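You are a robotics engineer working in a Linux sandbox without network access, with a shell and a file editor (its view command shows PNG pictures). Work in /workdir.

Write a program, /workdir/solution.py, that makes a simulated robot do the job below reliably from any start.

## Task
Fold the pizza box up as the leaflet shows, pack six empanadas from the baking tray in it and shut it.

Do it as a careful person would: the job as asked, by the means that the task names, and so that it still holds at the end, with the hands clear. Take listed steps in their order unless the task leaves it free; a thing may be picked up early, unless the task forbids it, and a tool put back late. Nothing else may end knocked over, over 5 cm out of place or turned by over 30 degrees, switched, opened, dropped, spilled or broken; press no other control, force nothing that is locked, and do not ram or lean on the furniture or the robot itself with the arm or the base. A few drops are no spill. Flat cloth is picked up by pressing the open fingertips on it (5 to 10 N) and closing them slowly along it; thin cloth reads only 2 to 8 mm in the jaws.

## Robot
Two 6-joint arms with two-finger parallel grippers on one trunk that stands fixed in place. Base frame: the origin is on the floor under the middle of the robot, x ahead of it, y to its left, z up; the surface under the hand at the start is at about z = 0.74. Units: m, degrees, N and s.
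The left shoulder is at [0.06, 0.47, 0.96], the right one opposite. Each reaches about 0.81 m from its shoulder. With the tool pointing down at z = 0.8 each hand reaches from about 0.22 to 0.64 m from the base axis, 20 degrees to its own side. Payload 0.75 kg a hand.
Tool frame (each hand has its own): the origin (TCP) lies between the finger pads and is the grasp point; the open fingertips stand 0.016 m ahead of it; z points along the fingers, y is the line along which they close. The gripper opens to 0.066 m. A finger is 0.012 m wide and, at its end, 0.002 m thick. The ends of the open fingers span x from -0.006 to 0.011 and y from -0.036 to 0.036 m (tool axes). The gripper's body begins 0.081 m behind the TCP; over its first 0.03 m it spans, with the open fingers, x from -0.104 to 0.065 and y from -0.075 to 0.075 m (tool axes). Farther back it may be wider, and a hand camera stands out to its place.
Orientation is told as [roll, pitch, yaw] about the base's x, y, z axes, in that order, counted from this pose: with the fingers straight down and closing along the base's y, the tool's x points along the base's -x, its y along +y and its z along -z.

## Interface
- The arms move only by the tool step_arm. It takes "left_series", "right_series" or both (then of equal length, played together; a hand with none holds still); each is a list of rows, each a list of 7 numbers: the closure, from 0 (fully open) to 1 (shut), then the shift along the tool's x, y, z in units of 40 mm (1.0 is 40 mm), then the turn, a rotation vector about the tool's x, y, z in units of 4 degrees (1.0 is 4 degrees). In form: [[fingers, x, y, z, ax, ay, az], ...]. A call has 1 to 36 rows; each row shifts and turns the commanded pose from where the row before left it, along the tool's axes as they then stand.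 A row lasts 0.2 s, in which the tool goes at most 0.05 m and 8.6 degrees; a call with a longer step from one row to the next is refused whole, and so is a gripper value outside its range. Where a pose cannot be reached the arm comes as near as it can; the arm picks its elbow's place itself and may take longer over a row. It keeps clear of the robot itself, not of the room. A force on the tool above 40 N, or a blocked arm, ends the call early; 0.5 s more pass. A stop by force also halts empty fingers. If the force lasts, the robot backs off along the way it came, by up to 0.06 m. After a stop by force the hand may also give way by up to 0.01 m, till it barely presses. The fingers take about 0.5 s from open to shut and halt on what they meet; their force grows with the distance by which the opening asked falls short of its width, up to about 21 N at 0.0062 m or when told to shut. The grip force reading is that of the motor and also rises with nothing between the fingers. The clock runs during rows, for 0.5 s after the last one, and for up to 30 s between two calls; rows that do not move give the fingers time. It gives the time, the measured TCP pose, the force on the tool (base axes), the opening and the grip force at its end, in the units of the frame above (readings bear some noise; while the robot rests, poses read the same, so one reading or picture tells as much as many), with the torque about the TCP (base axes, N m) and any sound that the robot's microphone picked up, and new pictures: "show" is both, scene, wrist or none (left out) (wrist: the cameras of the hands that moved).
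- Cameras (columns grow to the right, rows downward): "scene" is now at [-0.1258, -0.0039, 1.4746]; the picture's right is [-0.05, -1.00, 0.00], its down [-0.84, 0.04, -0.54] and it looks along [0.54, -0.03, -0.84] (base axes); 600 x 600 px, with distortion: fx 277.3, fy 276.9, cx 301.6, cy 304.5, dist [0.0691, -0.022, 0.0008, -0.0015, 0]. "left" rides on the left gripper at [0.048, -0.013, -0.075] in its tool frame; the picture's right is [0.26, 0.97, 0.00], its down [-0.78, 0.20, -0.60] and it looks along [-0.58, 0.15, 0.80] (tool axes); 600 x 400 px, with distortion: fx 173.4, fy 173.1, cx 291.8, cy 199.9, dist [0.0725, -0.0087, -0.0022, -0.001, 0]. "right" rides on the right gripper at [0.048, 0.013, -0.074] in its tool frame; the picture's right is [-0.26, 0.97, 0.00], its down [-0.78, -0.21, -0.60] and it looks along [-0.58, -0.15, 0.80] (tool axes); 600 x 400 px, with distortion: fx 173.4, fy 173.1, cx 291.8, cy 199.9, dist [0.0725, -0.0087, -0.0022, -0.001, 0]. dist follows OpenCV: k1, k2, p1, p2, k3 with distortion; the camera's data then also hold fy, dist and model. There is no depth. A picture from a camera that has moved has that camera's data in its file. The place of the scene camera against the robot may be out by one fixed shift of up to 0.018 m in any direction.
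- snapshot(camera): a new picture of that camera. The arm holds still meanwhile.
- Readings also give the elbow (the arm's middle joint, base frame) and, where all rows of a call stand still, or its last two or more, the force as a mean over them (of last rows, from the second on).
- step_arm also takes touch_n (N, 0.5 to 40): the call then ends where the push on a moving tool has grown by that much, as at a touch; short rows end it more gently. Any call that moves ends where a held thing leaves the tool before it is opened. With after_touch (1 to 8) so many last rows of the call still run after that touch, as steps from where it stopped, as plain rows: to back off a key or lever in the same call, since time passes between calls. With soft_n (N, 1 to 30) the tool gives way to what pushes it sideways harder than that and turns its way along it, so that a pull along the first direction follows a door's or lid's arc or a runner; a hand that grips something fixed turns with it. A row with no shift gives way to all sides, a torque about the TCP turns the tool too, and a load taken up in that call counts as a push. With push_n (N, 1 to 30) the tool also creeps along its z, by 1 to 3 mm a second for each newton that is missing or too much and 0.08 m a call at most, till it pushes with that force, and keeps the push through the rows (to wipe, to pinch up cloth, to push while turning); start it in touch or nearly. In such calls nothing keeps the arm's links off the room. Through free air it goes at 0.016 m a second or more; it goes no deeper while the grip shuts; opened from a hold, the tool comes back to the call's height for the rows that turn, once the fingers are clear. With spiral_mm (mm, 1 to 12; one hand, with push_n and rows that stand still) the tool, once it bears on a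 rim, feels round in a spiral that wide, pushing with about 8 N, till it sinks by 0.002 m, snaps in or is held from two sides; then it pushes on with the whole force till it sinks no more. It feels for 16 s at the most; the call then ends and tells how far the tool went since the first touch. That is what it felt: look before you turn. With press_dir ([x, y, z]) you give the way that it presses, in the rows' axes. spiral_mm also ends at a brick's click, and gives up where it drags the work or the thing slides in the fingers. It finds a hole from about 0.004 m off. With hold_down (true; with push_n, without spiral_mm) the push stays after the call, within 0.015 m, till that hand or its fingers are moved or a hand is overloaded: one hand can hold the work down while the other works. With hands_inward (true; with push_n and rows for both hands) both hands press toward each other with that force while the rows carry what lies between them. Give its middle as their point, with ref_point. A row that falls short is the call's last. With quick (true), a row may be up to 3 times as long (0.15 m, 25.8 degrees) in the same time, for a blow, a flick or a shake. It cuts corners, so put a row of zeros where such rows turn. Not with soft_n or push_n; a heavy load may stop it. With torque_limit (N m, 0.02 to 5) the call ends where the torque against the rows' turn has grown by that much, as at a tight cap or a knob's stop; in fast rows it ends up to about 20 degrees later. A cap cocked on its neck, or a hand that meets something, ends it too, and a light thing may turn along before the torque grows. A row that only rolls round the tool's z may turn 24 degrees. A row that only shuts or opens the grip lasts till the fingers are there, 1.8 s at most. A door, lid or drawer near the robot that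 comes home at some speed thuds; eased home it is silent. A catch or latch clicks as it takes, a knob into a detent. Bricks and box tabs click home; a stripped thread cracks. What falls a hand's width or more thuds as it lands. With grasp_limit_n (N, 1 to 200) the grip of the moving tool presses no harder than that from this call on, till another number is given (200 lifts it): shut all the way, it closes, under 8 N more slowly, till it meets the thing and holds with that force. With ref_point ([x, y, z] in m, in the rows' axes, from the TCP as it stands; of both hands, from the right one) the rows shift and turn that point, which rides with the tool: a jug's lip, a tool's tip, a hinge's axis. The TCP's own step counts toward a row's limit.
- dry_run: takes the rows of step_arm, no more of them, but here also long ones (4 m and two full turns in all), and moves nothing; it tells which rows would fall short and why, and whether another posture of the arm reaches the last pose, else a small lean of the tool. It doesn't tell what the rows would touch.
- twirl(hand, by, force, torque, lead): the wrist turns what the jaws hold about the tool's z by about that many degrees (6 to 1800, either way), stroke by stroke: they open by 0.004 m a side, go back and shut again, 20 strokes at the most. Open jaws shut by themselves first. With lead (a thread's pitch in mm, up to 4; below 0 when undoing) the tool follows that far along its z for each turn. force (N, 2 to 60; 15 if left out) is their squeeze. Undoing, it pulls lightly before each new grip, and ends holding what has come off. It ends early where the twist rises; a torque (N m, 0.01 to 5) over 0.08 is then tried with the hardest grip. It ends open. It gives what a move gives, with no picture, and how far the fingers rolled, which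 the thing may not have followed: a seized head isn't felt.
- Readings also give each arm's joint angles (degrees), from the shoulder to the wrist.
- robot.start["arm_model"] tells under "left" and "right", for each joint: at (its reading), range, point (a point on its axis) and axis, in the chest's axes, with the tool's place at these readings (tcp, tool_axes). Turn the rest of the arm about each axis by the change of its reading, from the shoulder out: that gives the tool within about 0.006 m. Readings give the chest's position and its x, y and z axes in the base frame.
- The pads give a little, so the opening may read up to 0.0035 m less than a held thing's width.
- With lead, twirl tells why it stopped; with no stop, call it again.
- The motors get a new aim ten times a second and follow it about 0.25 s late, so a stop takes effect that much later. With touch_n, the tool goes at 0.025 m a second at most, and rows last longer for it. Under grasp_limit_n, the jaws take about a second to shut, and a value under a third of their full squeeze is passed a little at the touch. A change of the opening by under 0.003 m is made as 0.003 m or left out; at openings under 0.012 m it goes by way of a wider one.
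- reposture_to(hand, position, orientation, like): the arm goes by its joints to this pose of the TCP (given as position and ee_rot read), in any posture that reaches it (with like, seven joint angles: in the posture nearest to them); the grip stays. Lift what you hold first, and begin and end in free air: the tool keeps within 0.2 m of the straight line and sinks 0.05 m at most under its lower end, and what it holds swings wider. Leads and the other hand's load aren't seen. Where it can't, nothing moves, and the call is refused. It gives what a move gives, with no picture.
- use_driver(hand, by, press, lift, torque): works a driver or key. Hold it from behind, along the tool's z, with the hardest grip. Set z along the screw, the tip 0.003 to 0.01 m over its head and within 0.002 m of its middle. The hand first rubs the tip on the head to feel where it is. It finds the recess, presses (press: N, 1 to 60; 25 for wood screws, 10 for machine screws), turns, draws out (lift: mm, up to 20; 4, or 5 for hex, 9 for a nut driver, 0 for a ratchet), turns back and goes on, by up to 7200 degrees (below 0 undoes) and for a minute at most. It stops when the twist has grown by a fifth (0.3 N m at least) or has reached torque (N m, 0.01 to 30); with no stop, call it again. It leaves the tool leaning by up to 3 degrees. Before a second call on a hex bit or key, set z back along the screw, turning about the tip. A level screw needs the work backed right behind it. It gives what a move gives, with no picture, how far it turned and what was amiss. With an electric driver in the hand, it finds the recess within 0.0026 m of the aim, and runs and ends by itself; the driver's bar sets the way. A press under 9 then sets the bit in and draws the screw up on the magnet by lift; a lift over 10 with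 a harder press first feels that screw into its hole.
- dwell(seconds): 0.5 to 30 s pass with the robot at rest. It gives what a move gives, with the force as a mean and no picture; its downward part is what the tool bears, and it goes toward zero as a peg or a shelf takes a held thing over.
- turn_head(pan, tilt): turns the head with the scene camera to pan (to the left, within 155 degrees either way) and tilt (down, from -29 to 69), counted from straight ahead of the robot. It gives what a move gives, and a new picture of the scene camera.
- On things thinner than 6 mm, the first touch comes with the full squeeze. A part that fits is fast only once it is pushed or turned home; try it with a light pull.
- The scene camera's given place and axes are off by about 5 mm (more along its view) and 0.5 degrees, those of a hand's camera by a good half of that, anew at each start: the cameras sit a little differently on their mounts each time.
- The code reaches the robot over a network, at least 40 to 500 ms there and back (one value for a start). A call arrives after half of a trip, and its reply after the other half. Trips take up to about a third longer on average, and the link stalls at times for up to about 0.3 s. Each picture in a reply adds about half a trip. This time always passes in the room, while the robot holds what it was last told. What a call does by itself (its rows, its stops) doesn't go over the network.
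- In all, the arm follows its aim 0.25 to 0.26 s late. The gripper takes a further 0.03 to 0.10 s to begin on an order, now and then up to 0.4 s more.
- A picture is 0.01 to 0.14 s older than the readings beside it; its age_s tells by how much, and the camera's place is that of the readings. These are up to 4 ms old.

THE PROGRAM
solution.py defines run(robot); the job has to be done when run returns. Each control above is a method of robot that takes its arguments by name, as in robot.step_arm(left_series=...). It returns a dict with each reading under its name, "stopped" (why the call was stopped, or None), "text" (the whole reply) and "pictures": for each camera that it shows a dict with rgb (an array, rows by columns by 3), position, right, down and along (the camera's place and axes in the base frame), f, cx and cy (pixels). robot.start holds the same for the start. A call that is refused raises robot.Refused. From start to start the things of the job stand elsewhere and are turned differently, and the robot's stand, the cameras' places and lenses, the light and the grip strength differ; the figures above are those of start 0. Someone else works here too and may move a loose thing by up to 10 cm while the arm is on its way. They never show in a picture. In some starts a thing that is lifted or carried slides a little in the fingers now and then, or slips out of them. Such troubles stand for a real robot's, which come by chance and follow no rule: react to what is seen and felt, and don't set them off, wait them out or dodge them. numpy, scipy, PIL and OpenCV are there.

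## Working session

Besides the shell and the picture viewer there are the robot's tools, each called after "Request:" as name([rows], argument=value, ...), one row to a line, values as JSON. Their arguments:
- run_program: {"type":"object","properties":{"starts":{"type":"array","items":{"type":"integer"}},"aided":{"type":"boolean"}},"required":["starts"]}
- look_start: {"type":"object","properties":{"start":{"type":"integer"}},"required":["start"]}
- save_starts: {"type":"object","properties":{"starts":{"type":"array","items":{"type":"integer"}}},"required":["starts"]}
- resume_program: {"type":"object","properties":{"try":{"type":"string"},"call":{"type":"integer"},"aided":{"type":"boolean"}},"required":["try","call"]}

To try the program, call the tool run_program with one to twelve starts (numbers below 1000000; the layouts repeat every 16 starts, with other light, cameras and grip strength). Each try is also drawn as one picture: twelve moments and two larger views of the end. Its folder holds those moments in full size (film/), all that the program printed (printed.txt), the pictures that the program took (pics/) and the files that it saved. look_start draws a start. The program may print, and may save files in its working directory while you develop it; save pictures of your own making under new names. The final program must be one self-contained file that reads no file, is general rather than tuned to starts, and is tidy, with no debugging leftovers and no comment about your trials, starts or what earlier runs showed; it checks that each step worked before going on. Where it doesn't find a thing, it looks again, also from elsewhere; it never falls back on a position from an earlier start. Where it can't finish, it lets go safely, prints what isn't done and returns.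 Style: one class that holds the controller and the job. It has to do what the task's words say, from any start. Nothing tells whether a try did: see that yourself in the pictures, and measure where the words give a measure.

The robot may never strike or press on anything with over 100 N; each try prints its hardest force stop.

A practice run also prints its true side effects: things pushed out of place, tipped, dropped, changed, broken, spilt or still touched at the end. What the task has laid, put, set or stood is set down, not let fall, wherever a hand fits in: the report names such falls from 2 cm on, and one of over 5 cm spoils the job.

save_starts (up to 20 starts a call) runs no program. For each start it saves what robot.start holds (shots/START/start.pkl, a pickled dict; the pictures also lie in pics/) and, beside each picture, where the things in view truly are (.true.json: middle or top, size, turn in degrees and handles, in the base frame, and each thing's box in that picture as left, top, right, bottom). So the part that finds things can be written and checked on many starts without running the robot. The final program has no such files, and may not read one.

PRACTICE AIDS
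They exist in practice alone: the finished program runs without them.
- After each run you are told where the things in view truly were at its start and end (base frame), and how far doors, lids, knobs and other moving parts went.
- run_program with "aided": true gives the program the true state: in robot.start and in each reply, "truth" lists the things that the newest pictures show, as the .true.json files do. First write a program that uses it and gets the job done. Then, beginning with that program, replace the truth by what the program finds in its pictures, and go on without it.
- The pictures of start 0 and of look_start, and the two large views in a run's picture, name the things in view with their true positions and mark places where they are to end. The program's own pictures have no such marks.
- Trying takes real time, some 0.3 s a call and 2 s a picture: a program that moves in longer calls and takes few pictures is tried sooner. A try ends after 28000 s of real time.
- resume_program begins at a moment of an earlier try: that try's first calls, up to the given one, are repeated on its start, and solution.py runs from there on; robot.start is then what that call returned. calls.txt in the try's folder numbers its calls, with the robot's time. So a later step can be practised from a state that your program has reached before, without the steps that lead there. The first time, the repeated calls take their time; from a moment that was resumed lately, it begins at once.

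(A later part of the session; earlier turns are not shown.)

Request:
run_program(starts=[76,82,83,89,91,94,95,100,102,103,106,109], aided=true)

```text
start 76: the program ran to its end; ended at 2096 s after 1581 calls; force stops 6, the hardest at 45 N; side effects: empanada tray was pushed out of place; picture: runs/088_start76/film.png
truly, at the start (base frame, m): pizza box middle [0.43, -0.1, 0.741], turned -180.0 degrees; empanada middle [0.446, 0.317, 0.757], turned -175.0 degrees; pizza box inside top [0.43, -0.102, 0.743], turned -180.0 degrees; empanada middle [0.448, 0.241, 0.757], turned 6.0 degrees; empanada middle [0.534, 0.244, 0.757], turned -172.0 degrees; empanada middle [0.363, 0.238, 0.757], turned 175.0 degrees; empanada middle [0.36, 0.314, 0.757], turned -1.0 degrees; empanada middle [0.532, 0.32, 0.757], turned 177.0 degrees; pizza box right front ear middle [0.299, 0.037, 0.741], turned to -0.0 degrees (shut 90.0, open 0.0); pizza box right side middle [0.299, -0.1, 0.741], turned to 0.0 degrees (shut 90.0, open 0.0); pizza box front wall middle [0.43, 0.036, 0.741], turned to -0.0 degrees (shut 90.0, open 0.0); pizza box wall top middle [0.43, 0.064, 0.741], turned to 0.0 degrees (shut 90.0, open 0.0); baking tray middle [0.447, 0.279, 0.746], turned 92.0 degrees; pizza box inner wall middle [0.43, 0.091, 0.741], turned to 0.0 degrees (shut 90.0, open 0.0); pizza box right back ear middle [0.299, -0.236, 0.741], turned to 0.0 degrees (shut 90.0, open 0.0); pizza box back wall middle [0.43, -0.237, 0.741], turned to -0.0 degrees (shut 90.0, open 0.0)
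truly, at the end (base frame, m): pizza box middle [0.373, 0.1, 0.741], turned 177.0 degrees; empanada middle [0.431, 0.045, 0.756], turned -96.0 degrees; pizza box inside top [0.373, 0.099, 0.743], turned 177.0 degrees; empanada middle [0.377, 0.05, 0.756], turned 89.0 degrees; empanada middle [0.318, 0.055, 0.756], turned 84.0 degrees; empanada middle [0.433, 0.136, 0.756], turned -93.0 degrees; empanada middle [0.379, 0.131, 0.756], turned 87.0 degrees; empanada middle [0.324, 0.132, 0.756], turned 89.0 degrees; baking tray middle [0.453, 0.353, 0.746], turned 87.0 degrees; pizza box inner wall middle [0.381, 0.249, 0.778], turned to 60.4 degrees (shut 90.0, open 0.0); pizza box lid flap middle [0.377, 0.179, 0.905], turned to 43.5 degrees (shut 90.0, open 0.0); pizza box wall top middle [0.381, 0.261, 0.755], turned to 51.1 degrees (shut 90.0, open 0.0); pizza box front wall middle [0.38, 0.236, 0.747], turned to 12.7 degrees (shut 90.0, open 0.0); pizza box right front ear middle [0.301, 0.212, 0.767], turned to 91.2 degrees (shut 90.0, open 0.0); pizza box left front ear middle [0.456, 0.207, 0.766], turned to 85.4 degrees (shut 90.0, open 0.0)
truly, parts that move: pizza box right front ear turns from 90 (shut) to 0 (open) degrees: -0 at the start, -37.7 to 169.1 on the way, 91.2 at the end; pizza box right side turns from 90 (shut) to 0 (open) degrees: 0 at the start, 0 to 151.3 on the way, 89 at the end; pizza box front wall turns from 90 (shut) to 0 (open) degrees: -0 at the start, -0.2 to 91 on the way, 12.7 at the end; pizza box wall top turns from 90 (shut) to 0 (open) degrees: 0 at the start, 0 to 98 on the way, 51.1 at the end; pizza box inner wall turns from 90 (shut) to 0 (open) degrees: 0 at the start, -0.1 to 109.6 on the way, 60.4 at the end; pizza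 box right back ear turns from 90 (shut) to 0 (open) degrees: 0 at the start, -38.2 to 172 on the way, 89.6 at the end; pizza box back wall turns from 90 (shut) to 0 (open) degrees: -0 at the start, -0.5 to 90.5 on the way, 82.8 at the end; pizza box lid flap turns from 90 (shut) to 0 (open) degrees: 0 at the start, 0 to 107.9 on the way, 43.5 at the end

start 82: the program ran to its end; ended at 1490 s after 1108 calls; force stops 1, the hardest at 40 N; side effects: none; picture: runs/088_start82/film.png
truly, at the start (base frame, m): pizza box middle [0.43, -0.1, 0.741], turned -180.0 degrees; empanada middle [0.496, 0.244, 0.757], turned -11.0 degrees; pizza box inside top [0.43, -0.102, 0.743], turned -180.0 degrees; empanada middle [0.579, 0.223, 0.757], turned 163.0 degrees; empanada middle [0.412, 0.265, 0.757], turned -19.0 degrees; empanada middle [0.514, 0.318, 0.757], turned 170.0 degrees; empanada middle [0.598, 0.297, 0.757], turned -21.0 degrees; empanada middle [0.431, 0.339, 0.757], turned -8.0 degrees; pizza box right front ear middle [0.299, 0.037, 0.741], turned to -0.0 degrees (shut 90.0, open 0.0); pizza box right side middle [0.299, -0.1, 0.741], turned to 0.0 degrees (shut 90.0, open 0.0); pizza box front wall middle [0.43, 0.036, 0.741], turned to -0.0 degrees (shut 90.0, open 0.0); pizza box wall top middle [0.43, 0.064, 0.741], turned to 0.0 degrees (shut 90.0, open 0.0); pizza box inner wall middle [0.43, 0.091, 0.741], turned to 0.0 degrees (shut 90.0, open 0.0); baking tray middle [0.505, 0.281, 0.746], turned -104.0 degrees; pizza box right back ear middle [0.299, -0.236, 0.741], turned to 0.0 degrees (shut 90.0, open 0.0); pizza box back wall middle [0.43, -0.237, 0.741], turned to -0.0 degrees (shut 90.0, open 0.0)
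truly, at the end (base frame, m): pizza box middle [0.357, -0.006, 0.741], turned 177.0 degrees; baking tray middle [0.505, 0.281, 0.746], turned -104.0 degrees
truly, parts that move: pizza box right front ear turns from 90 (shut) to 0 (open) degrees: -0 at the start, -74.5 to 161.8 on the way, 89.6 at the end; pizza box right side turns from 90 (shut) to 0 (open) degrees: 0 at the start, 0 to 159.6 on the way, 90.6 at the end; pizza box front wall turns from 90 (shut) to 0 (open) degrees: -0 at the start, -0.2 to 90.9 on the way, 89.4 at the end; pizza box wall top turns from 90 (shut) to 0 (open) degrees: 0 at the start, -0.1 to 98 on the way, 90.2 at the end; pizza box inner wall turns from 90 (shut) to 0 (open) degrees: 0 at the start, 0 to 110.6 on the way, 89 at the end; pizza box right back ear turns from 90 (shut) to 0 (open) degrees: 0 at the start, -74.6 to 172 on the way, 91.4 at the end; pizza box back wall turns from 90 (shut) to 0 (open) degrees: -0 at the start, -0.5 to 90.6 on the way, 87.2 at the end; pizza box lid flap turns from 90 (shut) to 0 (open) degrees: 0 at the start, 0 to 112.8 on the way, 88.7 at the end

start 83: the program ran to its end; ended at 1519 s after 1253 calls; force stops 6, the hardest at 42 N; side effects: none; picture: runs/088_start83/film.png
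truly, at the start (base frame, m): pizza box middle [0.38, -0.05, 0.741], turned -180.0 degrees; empanada middle [0.501, 0.237, 0.757], turned -179.0 degrees; pizza box inside top [0.38, -0.052, 0.743], turned -180.0 degrees; empanada middle [0.416, 0.245, 0.757], turned -1.0 degrees; empanada middle [0.337, 0.328, 0.757], turned -8.0 degrees; empanada middle [0.33, 0.252, 0.757], turned 168.0 degrees; empanada middle [0.422, 0.32, 0.757], turned 178.0 degrees; empanada middle [0.508, 0.313, 0.757], turned 170.0 degrees; baking tray middle [0.419, 0.282, 0.746], turned 85.0 degrees; pizza box right side middle [0.249, -0.05, 0.741], turned to 0.0 degrees (shut 90.0, open 0.0); pizza box right front ear middle [0.249, 0.087, 0.741], turned to -0.0 degrees (shut 90.0, open 0.0); pizza box front wall middle [0.38, 0.086, 0.741], turned to -0.0 degrees (shut 90.0, open 0.0); pizza box wall top middle [0.38, 0.114, 0.741], turned to 0.0 degrees (shut 90.0, open 0.0); pizza box inner wall middle [0.38, 0.141, 0.741], turned to 0.0 degrees (shut 90.0, open 0.0); pizza box right back ear middle [0.249, -0.186, 0.741], turned to 0.0 degrees (shut 90.0, open 0.0); pizza box back wall middle [0.38, -0.187, 0.741], turned to -0.0 degrees (shut 90.0, open 0.0)
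truly, at the end (base frame, m): pizza box middle [0.368, -0.02, 0.741], turned 179.0 degrees; baking tray middle [0.419, 0.282, 0.746], turned 85.0 degrees
truly, parts that move: pizza box right side turns from 90 (shut) to 0 (open) degrees: 0 at the start, 0 to 150.5 on the way, 89.4 at the end; pizza box right front ear turns from 90 (shut) to 0 (open) degrees: -0 at the start, -37.4 to 165 on the way, 89.6 at the end; pizza box front wall turns from 90 (shut) to 0 (open) degrees: -0 at the start, -0.2 to 90.9 on the way, 89.4 at the end; pizza box wall top turns from 90 (shut) to 0 (open) degrees: 0 at the start, 0 to 98.2 on the way, 89.6 at the end; pizza box inner wall turns from 90 (shut) to 0 (open) degrees: 0 at the start, 0 to 104.8 on the way, 89.6 at the end; pizza box right back ear turns from 90 (shut) to 0 (open) degrees: 0 at the start, -38 to 168.3 on the way, 89.1 at the end; pizza box back wall turns from 90 (shut) to 0 (open) degrees: -0 at the start, -0.4 to 90.5 on the way, 87.5 at the end; pizza box lid flap turns from 90 (shut) to 0 (open) degrees: 0 at the start, 0 to 110.8 on the way, 86.1 at the end

start 89: the program ran to its end; ended at 1695 s after 1297 calls; force stops 4, the hardest at 40 N; side effects: none; picture: runs/088_start89/film.png
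truly, at the start (base frame, m): pizza box middle [0.43, -0.1, 0.741], turned -180.0 degrees; empanada middle [0.462, 0.309, 0.757], turned 105.0 degrees; pizza box inside top [0.43, -0.102, 0.743], turned -180.0 degrees; empanada middle [0.444, 0.393, 0.757], turned -81.0 degrees; empanada middle [0.388, 0.293, 0.757], turned -74.0 degrees; empanada middle [0.406, 0.209, 0.757], turned 108.0 degrees; empanada middle [0.48, 0.225, 0.757], turned 97.0 degrees; empanada middle [0.37, 0.377, 0.757], turned 95.0 degrees; pizza box right front ear middle [0.299, 0.037, 0.741], turned to -0.0 degrees (shut 90.0, open 0.0); pizza box front wall middle [0.43, 0.036, 0.741], turned to -0.0 degrees (shut 90.0, open 0.0); pizza box wall top middle [0.43, 0.064, 0.741], turned to 0.0 degrees (shut 90.0, open 0.0); pizza box right side middle [0.299, -0.1, 0.741], turned to 0.0 degrees (shut 90.0, open 0.0); pizza box inner wall middle [0.43, 0.091, 0.741], turned to 0.0 degrees (shut 90.0, open 0.0); baking tray middle [0.425, 0.301, 0.746], turned 12.0 degrees; pizza box left front ear middle [0.561, 0.037, 0.741], turned to -0.0 degrees (shut 90.0, open 0.0); pizza box left side middle [0.561, -0.1, 0.741], turned to 0.0 degrees (shut 90.0, open 0.0)
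truly, at the end (base frame, m): pizza box middle [0.355, -0.031, 0.741], turned 176.0 degrees; baking tray middle [0.425, 0.301, 0.746], turned 12.0 degrees
truly, parts that move: pizza box right front ear turns from 90 (shut) to 0 (open) degrees: -0 at the start, -29.5 to 161.4 on the way, 89.6 at the end; pizza box front wall turns from 90 (shut) to 0 (open) degrees: -0 at the start, -0.2 to 91.4 on the way, 89.4 at the end; pizza box wall top turns from 90 (shut) to 0 (open) degrees: 0 at the start, -0.5 to 97.3 on the way, 89.4 at the end; pizza box right side turns from 90 (shut) to 0 (open) degrees: 0 at the start, 0 to 149.1 on the way, 89.3 at the end; pizza box inner wall turns from 90 (shut) to 0 (open) degrees: 0 at the start, 0 to 109.6 on the way, 89.8 at the end; pizza box left front ear turns from 90 (shut) to 0 (open) degrees: -0 at the start, -72 to 170 on the way, 89.6 at the end; pizza box left side turns from 90 (shut) to 0 (open) degrees: 0 at the start, 0 to 159.1 on the way, 89.2 at the end; pizza box right back ear turns from 90 (shut) to 0 (open) degrees: 0 at the start, -29.8 to 170 on the way, 89.1 at the end

start 91: the program ran to its end; ended at 1482 s after 1142 calls; force stops 1, the hardest at 40 N; side effects: none; picture: runs/088_start91/film.png
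truly, at the start (base frame, m): pizza box middle [0.43, -0.1, 0.741], turned -180.0 degrees; empanada middle [0.498, 0.297, 0.757], turned 52.0 degrees; pizza box inside top [0.43, -0.102, 0.743], turned -180.0 degrees; empanada middle [0.554, 0.363, 0.757], turned -134.0 degrees; empanada middle [0.384, 0.282, 0.757], turned 55.0 degrees; empanada middle [0.442, 0.232, 0.757], turned 44.0 degrees; empanada middle [0.496, 0.412, 0.757], turned 42.0 degrees; empanada middle [0.44, 0.347, 0.757], turned -127.0 degrees; pizza box right side middle [0.299, -0.1, 0.741], turned to 0.0 degrees (shut 90.0, open 0.0); pizza box right front ear middle [0.299, 0.037, 0.741], turned to -0.0 degrees (shut 90.0, open 0.0); pizza box front wall middle [0.43, 0.036, 0.741], turned to -0.0 degrees (shut 90.0, open 0.0); pizza box wall top middle [0.43, 0.064, 0.741], turned to 0.0 degrees (shut 90.0, open 0.0); pizza box inner wall middle [0.43, 0.091, 0.741], turned to 0.0 degrees (shut 90.0, open 0.0); baking tray middle [0.469, 0.322, 0.746], turned -41.0 degrees; pizza box right back ear middle [0.299, -0.236, 0.741], turned to 0.0 degrees (shut 90.0, open 0.0); pizza box back wall middle [0.43, -0.237, 0.741], turned to -0.0 degrees (shut 90.0, open 0.0)
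truly, at the end (base frame, m): pizza box middle [0.358, -0.017, 0.741], turned 175.0 degrees; baking tray middle [0.467, 0.323, 0.746], turned -41.0 degrees
truly, parts that move: pizza box right side turns from 90 (shut) to 0 (open) degrees: 0 at the start, 0 to 150.9 on the way, 89.7 at the end; pizza box right front ear turns from 90 (shut) to 0 (open) degrees: -0 at the start, -36.1 to 164.7 on the way, 89.6 at the end; pizza box front wall turns from 90 (shut) to 0 (open) degrees: -0 at the start, -0.2 to 91.2 on the way, 89.4 at the end; pizza box wall top turns from 90 (shut) to 0 (open) degrees: 0 at the start, 0 to 97.5 on the way, 90.1 at the end; pizza box inner wall turns from 90 (shut) to 0 (open) degrees: 0 at the start, 0 to 109.5 on the way, 89.1 at the end; pizza box right back ear turns from 90 (shut) to 0 (open) degrees: 0 at the start, -36.5 to 169.7 on the way, 89.3 at the end; pizza box back wall turns from 90 (shut) to 0 (open) degrees: -0 at the start, -0.2 to 90.5 on the way, 87.4 at the end; pizza box left front ear turns from 90 (shut) to 0 (open) degrees: -0 at the start, -72.7 to 165 on the way, 89.6 at the end

start 94: the program ran to its end; ended at 1897 s after 1175 calls; force stops 1, the hardest at 40 N; side effects: none; picture: runs/088_start94/film.png
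truly, at the start (base frame, m): pizza box middle [0.43, -0.1, 0.741], turned -180.0 degrees; empanada middle [0.398, 0.418, 0.757], turned -117.0 degrees; pizza box inside top [0.43, -0.102, 0.743], turned -180.0 degrees; empanada middle [0.436, 0.309, 0.757], turned 72.0 degrees; empanada middle [0.468, 0.389, 0.757], turned -106.0 degrees; empanada middle [0.366, 0.338, 0.757], turned -109.0 degrees; empanada middle [0.403, 0.23, 0.757], turned -119.0 degrees; empanada middle [0.333, 0.258, 0.757], turned 65.0 degrees; pizza box right front ear middle [0.299, 0.037, 0.741], turned to -0.0 degrees (shut 90.0, open 0.0); pizza box front wall middle [0.43, 0.036, 0.741], turned to -0.0 degrees (shut 90.0, open 0.0); pizza box right side middle [0.299, -0.1, 0.741], turned to 0.0 degrees (shut 90.0, open 0.0); pizza box wall top middle [0.43, 0.064, 0.741], turned to 0.0 degrees (shut 90.0, open 0.0); pizza box inner wall middle [0.43, 0.091, 0.741], turned to 0.0 degrees (shut 90.0, open 0.0); pizza box left front ear middle [0.561, 0.037, 0.741], turned to -0.0 degrees (shut 90.0, open 0.0); baking tray middle [0.401, 0.324, 0.746], turned 158.0 degrees; pizza box right back ear middle [0.299, -0.236, 0.741], turned to 0.0 degrees (shut 90.0, open 0.0)
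truly, at the end (base frame, m): pizza box middle [0.364, 0.002, 0.741], turned 175.0 degrees; baking tray middle [0.397, 0.325, 0.746], turned 158.0 degrees
truly, parts that move: pizza box right front ear turns from 90 (shut) to 0 (open) degrees: -0 at the start, -64.6 to 161.1 on the way, 89.6 at the end; pizza box front wall turns from 90 (shut) to 0 (open) degrees: -0 at the start, -0.2 to 91.3 on the way, 89.4 at the end; pizza box right side turns from 90 (shut) to 0 (open) degrees: 0 at the start, 0 to 156.5 on the way, 91 at the end; pizza box wall top turns from 90 (shut) to 0 (open) degrees: 0 at the start, -0.1 to 98 on the way, 89.8 at the end; pizza box inner wall turns from 90 (shut) to 0 (open) degrees: 0 at the start, -0.1 to 109.9 on the way, 89.4 at the end; pizza box left front ear turns from 90 (shut) to 0 (open) degrees: -0 at the start, -77 to 168.9 on the way, 89.6 at the end; pizza box right back ear turns from 90 (shut) to 0 (open) degrees: 0 at the start, -65.1 to 172 on the way, 89.5 at the end; pizza box left side turns from 90 (shut) to 0 (open) degrees: 0 at the start, 0 to 160.5 on the way, 90.5 at the end

start 95: the program ran to its end; ended at 1796 s after 1374 calls; force stops 1, the hardest at 40 N; side effects: none; picture: runs/088_start95/film.png
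truly, at the start (base frame, m): pizza box middle [0.43, -0.1, 0.741], turned -180.0 degrees; empanada middle [0.556, 0.338, 0.757], turned 10.0 degrees; pizza box inside top [0.43, -0.102, 0.743], turned -180.0 degrees; empanada middle [0.474, 0.312, 0.757], turned -159.0 degrees; empanada middle [0.414, 0.214, 0.757], turned 12.0 degrees; empanada middle [0.578, 0.266, 0.757], turned -166.0 degrees; empanada middle [0.496, 0.24, 0.757], turned 20.0 degrees; empanada middle [0.392, 0.286, 0.757], turned 23.0 degrees; pizza box right front ear middle [0.299, 0.037, 0.741], turned to -0.0 degrees (shut 90.0, open 0.0); pizza box right side middle [0.299, -0.1, 0.741], turned to 0.0 degrees (shut 90.0, open 0.0); pizza box front wall middle [0.43, 0.036, 0.741], turned to -0.0 degrees (shut 90.0, open 0.0); pizza box wall top middle [0.43, 0.064, 0.741], turned to 0.0 degrees (shut 90.0, open 0.0); pizza box inner wall middle [0.43, 0.091, 0.741], turned to 0.0 degrees (shut 90.0, open 0.0); pizza box right back ear middle [0.299, -0.236, 0.741], turned to 0.0 degrees (shut 90.0, open 0.0); pizza box back wall middle [0.43, -0.237, 0.741], turned to -0.0 degrees (shut 90.0, open 0.0); pizza box left front ear middle [0.561, 0.037, 0.741], turned to -0.0 degrees (shut 90.0, open 0.0)
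truly, at the end (base frame, m): pizza box middle [0.369, -0.031, 0.741], turned -178.0 degrees; empanada middle [0.426, -0.074, 0.756], turned -85.0 degrees; pizza box inside top [0.369, -0.032, 0.743], turned -178.0 degrees; empanada middle [0.367, -0.076, 0.756], turned -85.0 degrees; empanada middle [0.314, -0.077, 0.756], turned 93.0 degrees; empanada middle [0.426, 0.013, 0.756], turned -88.0 degrees; empanada middle [0.369, 0.012, 0.756], turned -86.0 degrees; empanada middle [0.313, 0.014, 0.756], turned 91.0 degrees; baking tray middle [0.488, 0.275, 0.746], turned -73.0 degrees; pizza box lid middle [0.373, -0.141, 0.882], turned to 55.0 degrees (shut 90.0, open 0.0); pizza box right lid wing middle [0.272, -0.125, 0.88], turned to 94.3 degrees (shut 90.0, open 0.0); pizza box lid flap middle [0.371, -0.092, 0.994], turned to 41.5 degrees (shut 90.0, open 0.0); pizza box back wall middle [0.373, -0.157, 0.761], turned to 52.1 degrees (shut 90.0, open 0.0)
truly, parts that move: pizza box right front ear turns from 90 (shut) to 0 (open) degrees: -0 at the start, -67.9 to 162.7 on the way, 89.6 at the end; pizza box right side turns from 90 (shut) to 0 (open) degrees: 0 at the start, 0 to 157.8 on the way, 89.2 at the end; pizza box front wall turns from 90 (shut) to 0 (open) degrees: -0 at the start, -0.2 to 91.2 on the way, 89.4 at the end; pizza box wall top turns from 90 (shut) to 0 (open) degrees: 0 at the start, -0.5 to 97.7 on the way, 89.6 at the end; pizza box inner wall turns from 90 (shut) to 0 (open) degrees: 0 at the start, -0.1 to 109.2 on the way, 89.6 at the end; pizza box right back ear turns from 90 (shut) to 0 (open) degrees: 0 at the start, -67.9 to 172 on the way, 89.1 at the end; pizza box back wall turns from 90 (shut) to 0 (open) degrees: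 -0 at the start, -1.1 to 90.5 on the way, 52.1 at the end; pizza box left front ear turns from 90 (shut) to 0 (open) degrees: -0 at the start, -75.5 to 166.5 on the way, 89.6 at the end

start 100: the program ran to its end; ended at 2913 s after 2107 calls; force stops 12, the hardest at 46 N; side effects: none; picture: runs/088_start100/film.png
truly, at the start (base frame, m): pizza box middle [0.43, -0.1, 0.741], turned -180.0 degrees; empanada middle [0.49, 0.261, 0.757], turned -78.0 degrees; pizza box inside top [0.43, -0.102, 0.743], turned -180.0 degrees; empanada middle [0.391, 0.318, 0.757], turned -68.0 degrees; empanada middle [0.434, 0.424, 0.757], turned -65.0 degrees; empanada middle [0.418, 0.236, 0.757], turned 106.0 degrees; empanada middle [0.462, 0.342, 0.757], turned 113.0 degrees; empanada middle [0.363, 0.399, 0.757], turned -76.0 degrees; pizza box right front ear middle [0.299, 0.037, 0.741], turned to -0.0 degrees (shut 90.0, open 0.0); pizza box right side middle [0.299, -0.1, 0.741], turned to 0.0 degrees (shut 90.0, open 0.0); pizza box front wall middle [0.43, 0.036, 0.741], turned to -0.0 degrees (shut 90.0, open 0.0); pizza box wall top middle [0.43, 0.064, 0.741], turned to 0.0 degrees (shut 90.0, open 0.0); pizza box inner wall middle [0.43, 0.091, 0.741], turned to 0.0 degrees (shut 90.0, open 0.0); pizza box right back ear middle [0.299, -0.236, 0.741], turned to 0.0 degrees (shut 90.0, open 0.0); baking tray middle [0.426, 0.33, 0.746], turned -161.0 degrees; pizza box left front ear middle [0.561, 0.037, 0.741], turned to -0.0 degrees (shut 90.0, open 0.0)
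truly, at the end (base frame, m): pizza box middle [0.358, -0.044, 0.741], turned 176.0 degrees; empanada middle [0.413, -0.102, 0.756], turned -94.0 degrees; pizza box inside top [0.358, -0.046, 0.743], turned 176.0 degrees; empanada middle [0.355, -0.093, 0.756], turned -94.0 degrees; empanada middle [0.299, -0.092, 0.756], turned -92.0 degrees; empanada middle [0.417, -0.011, 0.756], turned 84.0 degrees; empanada middle [0.36, -0.008, 0.756], turned 86.0 degrees; empanada middle [0.3, -0.007, 0.756], turned -91.0 degrees; baking tray middle [0.427, 0.33, 0.746], turned -161.0 degrees; pizza box lid middle [0.351, -0.155, 0.882], turned to 54.8 degrees (shut 90.0, open 0.0); pizza box lid flap middle [0.354, -0.107, 0.994], turned to 43.4 degrees (shut 90.0, open 0.0); pizza box left lid wing middle [0.453, -0.142, 0.88], turned to 93.0 degrees (shut 90.0, open 0.0); pizza box right lid wing middle [0.251, -0.129, 0.88], turned to 92.9 degrees (shut 90.0, open 0.0); pizza box back wall middle [0.35, -0.171, 0.761], turned to 51.9 degrees (shut 90.0, open 0.0)
truly, parts that move: pizza box right front ear turns from 90 (shut) to 0 (open) degrees: -0 at the start, -69.1 to 163.2 on the way, 89.6 at the end; pizza box right side turns from 90 (shut) to 0 (open) degrees: 0 at the start, 0 to 158.8 on the way, 89.1 at the end; pizza box front wall turns from 90 (shut) to 0 (open) degrees: -0 at the start, -0.2 to 90.7 on the way, 89.4 at the end; pizza box wall top turns from 90 (shut) to 0 (open) degrees: 0 at the start, 0 to 98.4 on the way, 87.3 at the end; pizza box inner wall turns from 90 (shut) to 0 (open) degrees: 0 at the start, -1.5 to 107.6 on the way, 91.9 at the end; pizza box right back ear turns from 90 (shut) to 0 (open) degrees: 0 at the start, -69.1 to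 172 on the way, 89.1 at the end; pizza box left front ear turns from 90 (shut) to 0 (open) degrees: -0 at the start, -47.9 to 166.2 on the way, 89.6 at the end; pizza box lid flap turns from 90 (shut) to 0 (open) degrees: 0 at the start, 0 to 109.6 on the way, 43.4 at the end

start 102: the program ran to its end; ended at 1614 s after 1302 calls; force stops 5, the hardest at 40 N; side effects: none; picture: runs/088_start102/film.png
truly, at the start (base frame, m): pizza box middle [0.43, -0.1, 0.741], turned -180.0 degrees; empanada middle [0.372, 0.327, 0.757], turned -13.0 degrees; pizza box inside top [0.43, -0.102, 0.743], turned -180.0 degrees; empanada middle [0.453, 0.299, 0.757], turned 165.0 degrees; empanada middle [0.51, 0.199, 0.757], turned 158.0 degrees; empanada middle [0.535, 0.271, 0.757], turned -26.0 degrees; empanada middle [0.347, 0.255, 0.757], turned -24.0 degrees; empanada middle [0.429, 0.227, 0.757], turned -16.0 degrees; pizza box right side middle [0.299, -0.1, 0.741], turned to 0.0 degrees (shut 90.0, open 0.0); pizza box right front ear middle [0.299, 0.037, 0.741], turned to -0.0 degrees (shut 90.0, open 0.0); baking tray middle [0.441, 0.263, 0.746], turned -109.0 degrees; pizza box front wall middle [0.43, 0.036, 0.741], turned to -0.0 degrees (shut 90.0, open 0.0); pizza box wall top middle [0.43, 0.064, 0.741], turned to 0.0 degrees (shut 90.0, open 0.0); pizza box right back ear middle [0.299, -0.236, 0.741], turned to 0.0 degrees (shut 90.0, open 0.0); pizza box inner wall middle [0.43, 0.091, 0.741], turned to 0.0 degrees (shut 90.0, open 0.0); pizza box back wall middle [0.43, -0.237, 0.741], turned to -0.0 degrees (shut 90.0, open 0.0)
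truly, at the end (base frame, m): pizza box middle [0.343, -0.013, 0.741], turned 178.0 degrees; empanada middle [0.402, -0.063, 0.756], turned -96.0 degrees; pizza box inside top [0.343, -0.015, 0.743], turned 178.0 degrees; empanada middle [0.347, -0.056, 0.756], turned -91.0 degrees; empanada middle [0.289, -0.057, 0.756], turned 87.0 degrees; empanada middle [0.401, 0.017, 0.756], turned -97.0 degrees; empanada middle [0.346, 0.025, 0.756], turned -91.0 degrees; empanada middle [0.448, 0.148, 0.758], turned 168.0 degrees; pizza box lid flap middle [0.331, -0.382, 0.826], turned to 64.6 degrees (shut 90.0, open 0.0); pizza box lid middle [0.334, -0.275, 0.781], turned to -2.5 degrees (shut 90.0, open 0.0); pizza box left lid wing middle [0.434, -0.277, 0.801], turned to 97.6 degrees (shut 90.0, open 0.0); pizza box right lid wing middle [0.233, -0.27, 0.801], turned to 92.9 degrees (shut 90.0, open 0.0); baking tray middle [0.428, 0.252, 0.746], turned -103.0 degrees
truly, parts that move: pizza box right side turns from 90 (shut) to 0 (open) degrees: 0 at the start, 0 to 149.6 on the way, 90.3 at the end; pizza box right front ear turns from 90 (shut) to 0 (open) degrees: -0 at the start, -39.3 to 162.1 on the way, 89.6 at the end; pizza box front wall turns from 90 (shut) to 0 (open) degrees: -0 at the start, -0.2 to 91 on the way, 89.4 at the end; pizza box wall top turns from 90 (shut) to 0 (open) degrees: 0 at the start, -0.1 to 98.1 on the way, 88.3 at the end; pizza box right back ear turns from 90 (shut) to 0 (open) degrees: 0 at the start, -39.8 to 170.8 on the way, 90.9 at the end; pizza box inner wall turns from 90 (shut) to 0 (open) degrees: 0 at the start, -0.1 to 109 on the way, 90.9 at the end; pizza box back wall turns from 90 (shut) to 0 (open) degrees: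 -0 at the start, -0.3 to 66.8 on the way, 16.4 at the end; pizza box left side turns from 90 (shut) to 0 (open) degrees: 0 at the start, 0 to 160 on the way, 89.5 at the end

start 103: the program ran to its end; ended at 1753 s after 1352 calls; force stops 0; side effects: none; picture: runs/088_start103/film.png
truly, at the start (base frame, m): pizza box middle [0.38, -0.15, 0.741], turned -180.0 degrees; empanada middle [0.4, 0.216, 0.757], turned -8.0 degrees; pizza box inside top [0.38, -0.152, 0.743], turned -180.0 degrees; empanada middle [0.485, 0.199, 0.757], turned 174.0 degrees; empanada middle [0.5, 0.273, 0.757], turned 163.0 degrees; empanada middle [0.316, 0.233, 0.757], turned 161.0 degrees; empanada middle [0.331, 0.307, 0.757], turned -15.0 degrees; empanada middle [0.416, 0.29, 0.757], turned 171.0 degrees; baking tray middle [0.408, 0.253, 0.746], turned 78.0 degrees; pizza box right front ear middle [0.249, -0.013, 0.741], turned to -0.0 degrees (shut 90.0, open 0.0); pizza box front wall middle [0.38, -0.014, 0.741], turned to -0.0 degrees (shut 90.0, open 0.0); pizza box wall top middle [0.38, 0.014, 0.741], turned to 0.0 degrees (shut 90.0, open 0.0); pizza box inner wall middle [0.38, 0.041, 0.741], turned to 0.0 degrees (shut 90.0, open 0.0); pizza box right side middle [0.249, -0.15, 0.741], turned to 0.0 degrees (shut 90.0, open 0.0); pizza box left front ear middle [0.511, -0.013, 0.741], turned to -0.0 degrees (shut 90.0, open 0.0); pizza box left side middle [0.511, -0.15, 0.741], turned to 0.0 degrees (shut 90.0, open 0.0)
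truly, at the end (base frame, m): pizza box middle [0.367, -0.028, 0.741], turned 177.0 degrees; empanada middle [0.421, -0.078, 0.756], turned -95.0 degrees; pizza box inside top [0.367, -0.029, 0.743], turned 177.0 degrees; empanada middle [0.369, -0.068, 0.756], turned 76.0 degrees; empanada middle [0.311, -0.077, 0.756], turned 85.0 degrees; empanada middle [0.426, 0.001, 0.756], turned -96.0 degrees; empanada middle [0.371, 0.012, 0.756], turned 86.0 degrees; empanada middle [0.317, 0.015, 0.756], turned 85.0 degrees; baking tray middle [0.408, 0.253, 0.746], turned 79.0 degrees; pizza box lid middle [0.36, -0.139, 0.882], turned to 54.6 degrees (shut 90.0, open 0.0); pizza box right lid wing middle [0.261, -0.113, 0.88], turned to 94.4 degrees (shut 90.0, open 0.0); pizza box lid flap middle [0.363, -0.09, 0.993], turned to 46.9 degrees (shut 90.0, open 0.0); pizza box left lid wing middle [0.462, -0.125, 0.88], turned to 94.5 degrees (shut 90.0, open 0.0); pizza box back wall middle [0.359, -0.154, 0.761], turned to 52.0 degrees (shut 90.0, open 0.0)
truly, parts that move: pizza box right front ear turns from 90 (shut) to 0 (open) degrees: -0 at the start, -30.8 to 166.9 on the way, 89.6 at the end; pizza box front wall turns from 90 (shut) to 0 (open) degrees: -0 at the start, -0.2 to 91 on the way, 89.4 at the end; pizza box wall top turns from 90 (shut) to 0 (open) degrees: 0 at the start, 0 to 97.2 on the way, 90.1 at the end; pizza box inner wall turns from 90 (shut) to 0 (open) degrees: 0 at the start, 0 to 109.3 on the way, 89.1 at the end; pizza box right side turns from 90 (shut) to 0 (open) degrees: 0 at the start, 0 to 148.9 on the way, 89.2 at the end; pizza box left front ear turns from 90 (shut) to 0 (open) degrees: -0 at the start, -73.4 to 164.8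 on the way, 89.6 at the end; pizza box left side turns from 90 (shut) to 0 (open) degrees: 0 at the start, 0 to 159.4 on the way, 89.8 at the end; pizza box lid flap turns from 90 (shut) to 0 (open) degrees: 0 at the start, 0 to 108.7 on the way, 46.9 at the end

start 106: the program ran to its end; ended at 1603 s after 1266 calls; force stops 7, the hardest at 41 N; side effects: none; picture: runs/088_start106/film.png
truly, at the start (base frame, m): pizza box middle [0.38, -0.15, 0.741], turned -180.0 degrees; empanada middle [0.288, 0.28, 0.757], turned -1.0 degrees; pizza box inside top [0.38, -0.152, 0.743], turned -180.0 degrees; empanada middle [0.374, 0.282, 0.757], turned -175.0 degrees; empanada middle [0.376, 0.206, 0.757], turned 6.0 degrees; empanada middle [0.46, 0.284, 0.757], turned 177.0 degrees; empanada middle [0.462, 0.208, 0.757], turned -172.0 degrees; empanada middle [0.29, 0.204, 0.757], turned 175.0 degrees; baking tray middle [0.375, 0.244, 0.746], turned 92.0 degrees; pizza box right front ear middle [0.249, -0.013, 0.741], turned to -0.0 degrees (shut 90.0, open 0.0); pizza box front wall middle [0.38, -0.014, 0.741], turned to -0.0 degrees (shut 90.0, open 0.0); pizza box wall top middle [0.38, 0.014, 0.741], turned to 0.0 degrees (shut 90.0, open 0.0); pizza box inner wall middle [0.38, 0.041, 0.741], turned to 0.0 degrees (shut 90.0, open 0.0); pizza box right side middle [0.249, -0.15, 0.741], turned to 0.0 degrees (shut 90.0, open 0.0); pizza box left front ear middle [0.511, -0.013, 0.741], turned to -0.0 degrees (shut 90.0, open 0.0); pizza box left side middle [0.511, -0.15, 0.741], turned to 0.0 degrees (shut 90.0, open 0.0)
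truly, at the end (base frame, m): pizza box middle [0.373, -0.042, 0.741], turned 179.0 degrees; empanada middle [0.428, -0.093, 0.756], turned -98.0 degrees; pizza box inside top [0.373, -0.043, 0.743], turned 179.0 degrees; empanada middle [0.374, -0.091, 0.756], turned 87.0 degrees; empanada middle [0.318, -0.087, 0.756], turned 90.0 degrees; empanada middle [0.432, -0.009, 0.756], turned -91.0 degrees; empanada middle [0.375, -0.008, 0.756], turned 89.0 degrees; empanada middle [0.321, -0.004, 0.756], turned 90.0 degrees; baking tray middle [0.375, 0.244, 0.746], turned 92.0 degrees; pizza box lid middle [0.371, -0.15, 0.882], turned to 55.6 degrees (shut 90.0, open 0.0); pizza box right lid wing middle [0.269, -0.13, 0.879], turned to 89.2 degrees (shut 90.0, open 0.0); pizza box lid flap middle [0.372, -0.1, 0.993], turned to 42.1 degrees (shut 90.0, open 0.0); pizza box back wall middle [0.371, -0.168, 0.761], turned to 52.3 degrees (shut 90.0, open 0.0); pizza box left lid wing middle [0.472, -0.132, 0.879], turned to 93.6 degrees (shut 90.0, open 0.0); pizza box right back ear middle [0.293, -0.149, 0.766], turned to 89.2 degrees (shut 90.0, open 0.0)
truly, parts that move: pizza box right front ear turns from 90 (shut) to 0 (open) degrees: -0 at the start, -71.2 to 162.8 on the way, 87.2 at the end; pizza box front wall turns from 90 (shut) to 0 (open) degrees: -0 at the start, -0.2 to 91.1 on the way, 35.4 at the end; pizza box wall top turns from 90 (shut) to 0 (open) degrees: 0 at the start, 0 to 97.9 on the way, 55.9 at the end; pizza box inner wall turns from 90 (shut) to 0 (open) degrees: 0 at the start, -0.1 to 109.1 on the way, 64.5 at the end; pizza box right side turns from 90 (shut) to 0 (open) degrees: 0 at the start, 0 to 158.8 on the way, 90.9 at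 the end; pizza box left front ear turns from 90 (shut) to 0 (open) degrees: -0 at the start, -75 to 166.9 on the way, 87.1 at the end; pizza box left side turns from 90 (shut) to 0 (open) degrees: 0 at the start, 0 to 159.8 on the way, 90.8 at the end; pizza box lid flap turns from 90 (shut) to 0 (open) degrees: 0 at the start, 0 to 112.3 on the way, 42.1 at the end

start 109: the program ran to its end; ended at 1550 s after 1133 calls; force stops 2, the hardest at 47 N; side effects: none; picture: runs/088_start109/film.png
truly, at the start (base frame, m): pizza box middle [0.43, -0.1, 0.741], turned -180.0 degrees; empanada middle [0.544, 0.278, 0.757], turned -161.0 degrees; pizza box inside top [0.43, -0.102, 0.743], turned -180.0 degrees; empanada middle [0.376, 0.241, 0.757], turned -174.0 degrees; empanada middle [0.443, 0.334, 0.757], turned -164.0 degrees; empanada middle [0.359, 0.315, 0.757], turned 10.0 degrees; empanada middle [0.46, 0.259, 0.757], turned 17.0 degrees; empanada middle [0.527, 0.352, 0.757], turned -172.0 degrees; pizza box right front ear middle [0.299, 0.037, 0.741], turned to -0.0 degrees (shut 90.0, open 0.0); pizza box right side middle [0.299, -0.1, 0.741], turned to 0.0 degrees (shut 90.0, open 0.0); pizza box front wall middle [0.43, 0.036, 0.741], turned to -0.0 degrees (shut 90.0, open 0.0); pizza box wall top middle [0.43, 0.064, 0.741], turned to 0.0 degrees (shut 90.0, open 0.0); pizza box inner wall middle [0.43, 0.091, 0.741], turned to 0.0 degrees (shut 90.0, open 0.0); pizza box right back ear middle [0.299, -0.236, 0.741], turned to 0.0 degrees (shut 90.0, open 0.0); baking tray middle [0.452, 0.296, 0.746], turned 103.0 degrees; pizza box back wall middle [0.43, -0.237, 0.741], turned to -0.0 degrees (shut 90.0, open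 0.0)
truly, at the end (base frame, m): pizza box middle [0.353, -0.014, 0.741], turned 177.0 degrees; baking tray middle [0.451, 0.298, 0.746], turned 102.0 degrees
truly, parts that move: pizza box right front ear turns from 90 (shut) to 0 (open) degrees: -0 at the start, -48.4 to 161.5 on the way, 89.6 at the end; pizza box right side turns from 90 (shut) to 0 (open) degrees: 0 at the start, 0 to 153.6 on the way, 90.3 at the end; pizza box front wall turns from 90 (shut) to 0 (open) degrees: -0 at the start, -0.2 to 91.3 on the way, 89.4 at the end; pizza box wall top turns from 90 (shut) to 0 (open) degrees: 0 at the start, -0.1 to 97.5 on the way, 89.7 at the end; pizza box inner wall turns from 90 (shut) to 0 (open) degrees: 0 at the start, -0.4 to 109.3 on the way, 89.5 at the end; pizza box right back ear turns from 90 (shut) to 0 (open) degrees: 0 at the start, -49 to 172 on the way, 91.6 at the end; pizza box back wall turns from 90 (shut) to 0 (open) degrees: -0 at the start, -1.9 to 90.6 on the way, 87.3 at the end; pizza box left front ear turns from 90 (shut) to 0 (open) degrees: -0 at the start, -46.7 to 168.6 on the way, 89.6 at the end
```

```bash
cd /workdir; for d in runs/088_*; do echo "$d: $(grep -E '^== |GIVEUP|ERROR' $d/log.txt | sed -E 's/== ([0-9]) t=([0-9]+).*/\1:\2/' | cut -c1-70 | tr '\n' ' ')"; done; for n in 76 95 100 103 106; do echo "--- $n"; sed -n '/== 8/,$p' runs/088_start$n/log.txt | grep -vE '^ *$' | sed -n 2,8p | sed -E 's/ (top|s\+|s-|fe-|fe\+|be\+|be-|inner)=[0-9]+\[[0-9]+\]//g' | cut -c1-330; done
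```

```text
runs/088_start100: 0:102 1:511 2:703 3:743 4:843 5:909 6:2140 7:2205 8:2430 GIVEUP shut the lid the lid does not stay shut shut GIVEUP shut the lid the lid does not stay shut shut 
runs/088_start102: 0:95 1:412 2:552 3:589 4:687 5:750 6:1193 7:1279 GIVEUP pack the empanadas not all six are in the box pack GIVEUP pack the empanadas not all six are in the box pack 
runs/088_start103: 0:93 1:344 2:477 3:523 4:612 5:672 6:1039 7:1096 8:1318 GIVEUP shut the lid the lid does not stay shut shut GIVEUP shut the lid the lid does not stay shut shut 
runs/088_start106: 0:92 1:412 2:531 3:567 4:679 5:739 6:1181 7:1238 8:1439 9:1603 
runs/088_start109: 0:97 1:395 2:563 3:600 4:695 5:758 6:1183 7:1244 8:1461 9:1549 
runs/088_start76: 0:95 1:441 2:624 3:661 4:775 5:838 6:1341 7:1399 8:1606 GIVEUP shut the lid the lid does not stay shut shut GIVEUP shut the lid the lid does not stay shut shut 
runs/088_start82: 0:96 1:416 2:560 3:597 4:690 5:753 6:1137 7:1197 8:1403 9:1489 
runs/088_start83: 0:86 1:380 2:532 3:566 4:653 5:712 6:1140 7:1185 8:1377 9:1519 
runs/088_start89: 0:92 1:418 2:590 3:624 4:722 5:783 6:1112 7:1170 8:1395 GIVEUP shut the lid the lid does not stay shut shut 9:1695 
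runs/088_start91: 0:91 1:363 2:503 3:537 4:625 5:684 6:1055 7:1111 8:1346 9:1482 
runs/088_start94: 0:109 1:487 2:659 3:703 4:810 5:883 6:1410 7:1481 8:1747 9:1896 
runs/088_start95: 0:91 1:406 2:538 3:574 4:657 5:716 6:1061 7:1106 8:1367 GIVEUP shut the lid the lid does not stay shut shut GIVEUP shut the lid the lid does not stay shut shut 
--- 76
L77 t1611 l0.40* (360 -15 -3.6) e(-3 -8 1) front=95[41] w-=92[96]
    swung r tip (-1 -26 106) err (-1 1 1) F (-6 -6 4) w0.0/0 g24
    [90 60 58 95 96 13,-10]
L78 t1640 l0.40* (369 -25 -2.5) e(-2 -0 0) front=95[41] back=93[90] lid=58[60] flap=58[58]
    [90 68 58 2,0] 68:w1 [90 72 60 2,0] 72:w1 [86 81 72 4,0] 76:w-1 [86 83 76 5,-1] 80:w-2 [86 83 76 7,-2] 82:w-0 [86 83 74 7,-2] 84:w1 [86 84 68 7,-2] 86:w-0 [88 87 40 6,-2] 87:w0 [90 86 33 6,-1] [90 88 23 6,-1]
L79 t1685 l0.39* (371 -26 -2.7) e(-3 -1 0) front=95[34] back=57[90] lid=49[60] flap=60[58]
L80 t1696 l0.13* (371 -26 -2.8) e(-3 -1 0) front=95[34] back=57[90] lid=49[60]
--- 95
L69 t1372 l0.74 (363 -17 0.7) e(1 1 -0)
    swung r tip (1 -28 106) err (1 -2 2) F (-6 -8 5) w0.0/0 g16
    [90 57 59 96 96 -1,1]
L70 t1402 l0.59 (361 -16 0.4) e(-1 0 -1) back=85[90] lid=64[57] flap=66[59]
    [90 66 59 1,-0] 68:w-2 [87 74 60 1,-0] 72:w-0 [86 79 74 1,-2] 76:w-0 [86 82 80 1,-2] 80:w1 [86 83 81 2,-3] 82:w2 [86 83 81 2,-4] 84:w1 [86 83 81 3,-4] 86:w-0 [90 85 52 2,-4] 87:w0 [90 86 48 2,-4] [90 88 25 2,-4]
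L71 t1442 l0.63 (363 -18 0.9) e(1 -0 -0) back=59[90] lid=46[54] flap=59[44]
L72 t1451 l0.64 (363 -18 1.0) e(1 0 -0) back=59[90] lid=46[54] flap=59[44]
--- 100
L102 t2436 l0.72 (355 -7 -3.4) e(-1 -1 1)
    swung r tip (4 -26 105) err (4 1 0) F (-5 -7 5) w0.0/0 g23
    [90 59 60 94 94 1,-0]
L103 t2467 l0.63 (353 -8 -3.3) e(-3 -1 1) back=93[90] lid=57[59] flap=59[60]
FORCED 2
    [90 67 60 3,1] 68:w-2 [86 76 60 3,1] 72:w-0 [86 81 72 4,-0] 76:w-0 [86 83 76 5,-2]
L104 t2500 l0.62 (357 -16 -3.3) e(-1 -3 1) back=55[90] lid=44[59] flap=61[61]
--- 103
L68 t1323 l0.72 (361 -9 -2.6) e(-2 0 -1)
    swung r tip (1 -28 106) err (1 -1 2) F (-5 -7 4) w0.0/0 g16
    [90 56 58 96 96 2,2]
L69 t1353 l0.64 (360 -7 -2.6) e(-3 0 -1) back=94[90] lid=53[57] flap=57[58]
    [90 66 58 3,-0] 68:w-1 [86 75 58 3,-0] 72:w-0 [86 79 70 5,-2] 76:w-0 [86 83 76 6,-4] 80:w-1 [86 83 75 7,-5] 82:w1 [86 83 73 7,-5] 84:w1 [86 84 73 7,-5] 86:w1 [90 85 55 5,-4] 87:w0 [90 85 53 5,-4] [90 87 30 5,-4]
L70 t1394 l0.60 (362 -11 -2.8) e(-2 -1 0) back=58[90] lid=47[57] flap=59[47]
L71 t1403 l0.65 (363 -11 -2.9) e(-1 -1 0) back=58[90] lid=47[54] flap=59[47]
--- 106
L72 t1444 l0.37* (351 -17 -1.6) e(-1 -7 -1) front=94[42]
    swung r tip (-0 -26 106) err (-0 1 1) F (-6 -8 5) w0.0/0 g25
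    [90 60 60 95 90 8,-9]
L73 t1473 l0.43* (358 -25 -1.2) e(0 -1 -0) front=95[42] back=96[90] lid=55[60] flap=62[60]
    [90 67 60 -0,1] 68:w-1 [86 77 60 -0,1] 72:w2 [86 81 71 2,-1] 76:w-1 [86 83 76 4,-3] 80:w-1 [86 83 75 5,-5] 82:w0 [87 88 58 5,-5] 84:w-1 [87 89 59 5,-5] 86:w0 [90 86 49 5,-4] 87:w-0 [90 86 39 5,-3] [90 89 23 5,-3]
L74 t1515 l0.38* (361 -28 -1.1) e(-1 -0 -0) front=96[35] back=59[90] lid=49[60] flap=59[43]
L75 t1527 l0.38* (361 -27 -1.2) e(-1 1 -0) front=97[35] back=58[90] lid=48[60] flap=58[43]
```

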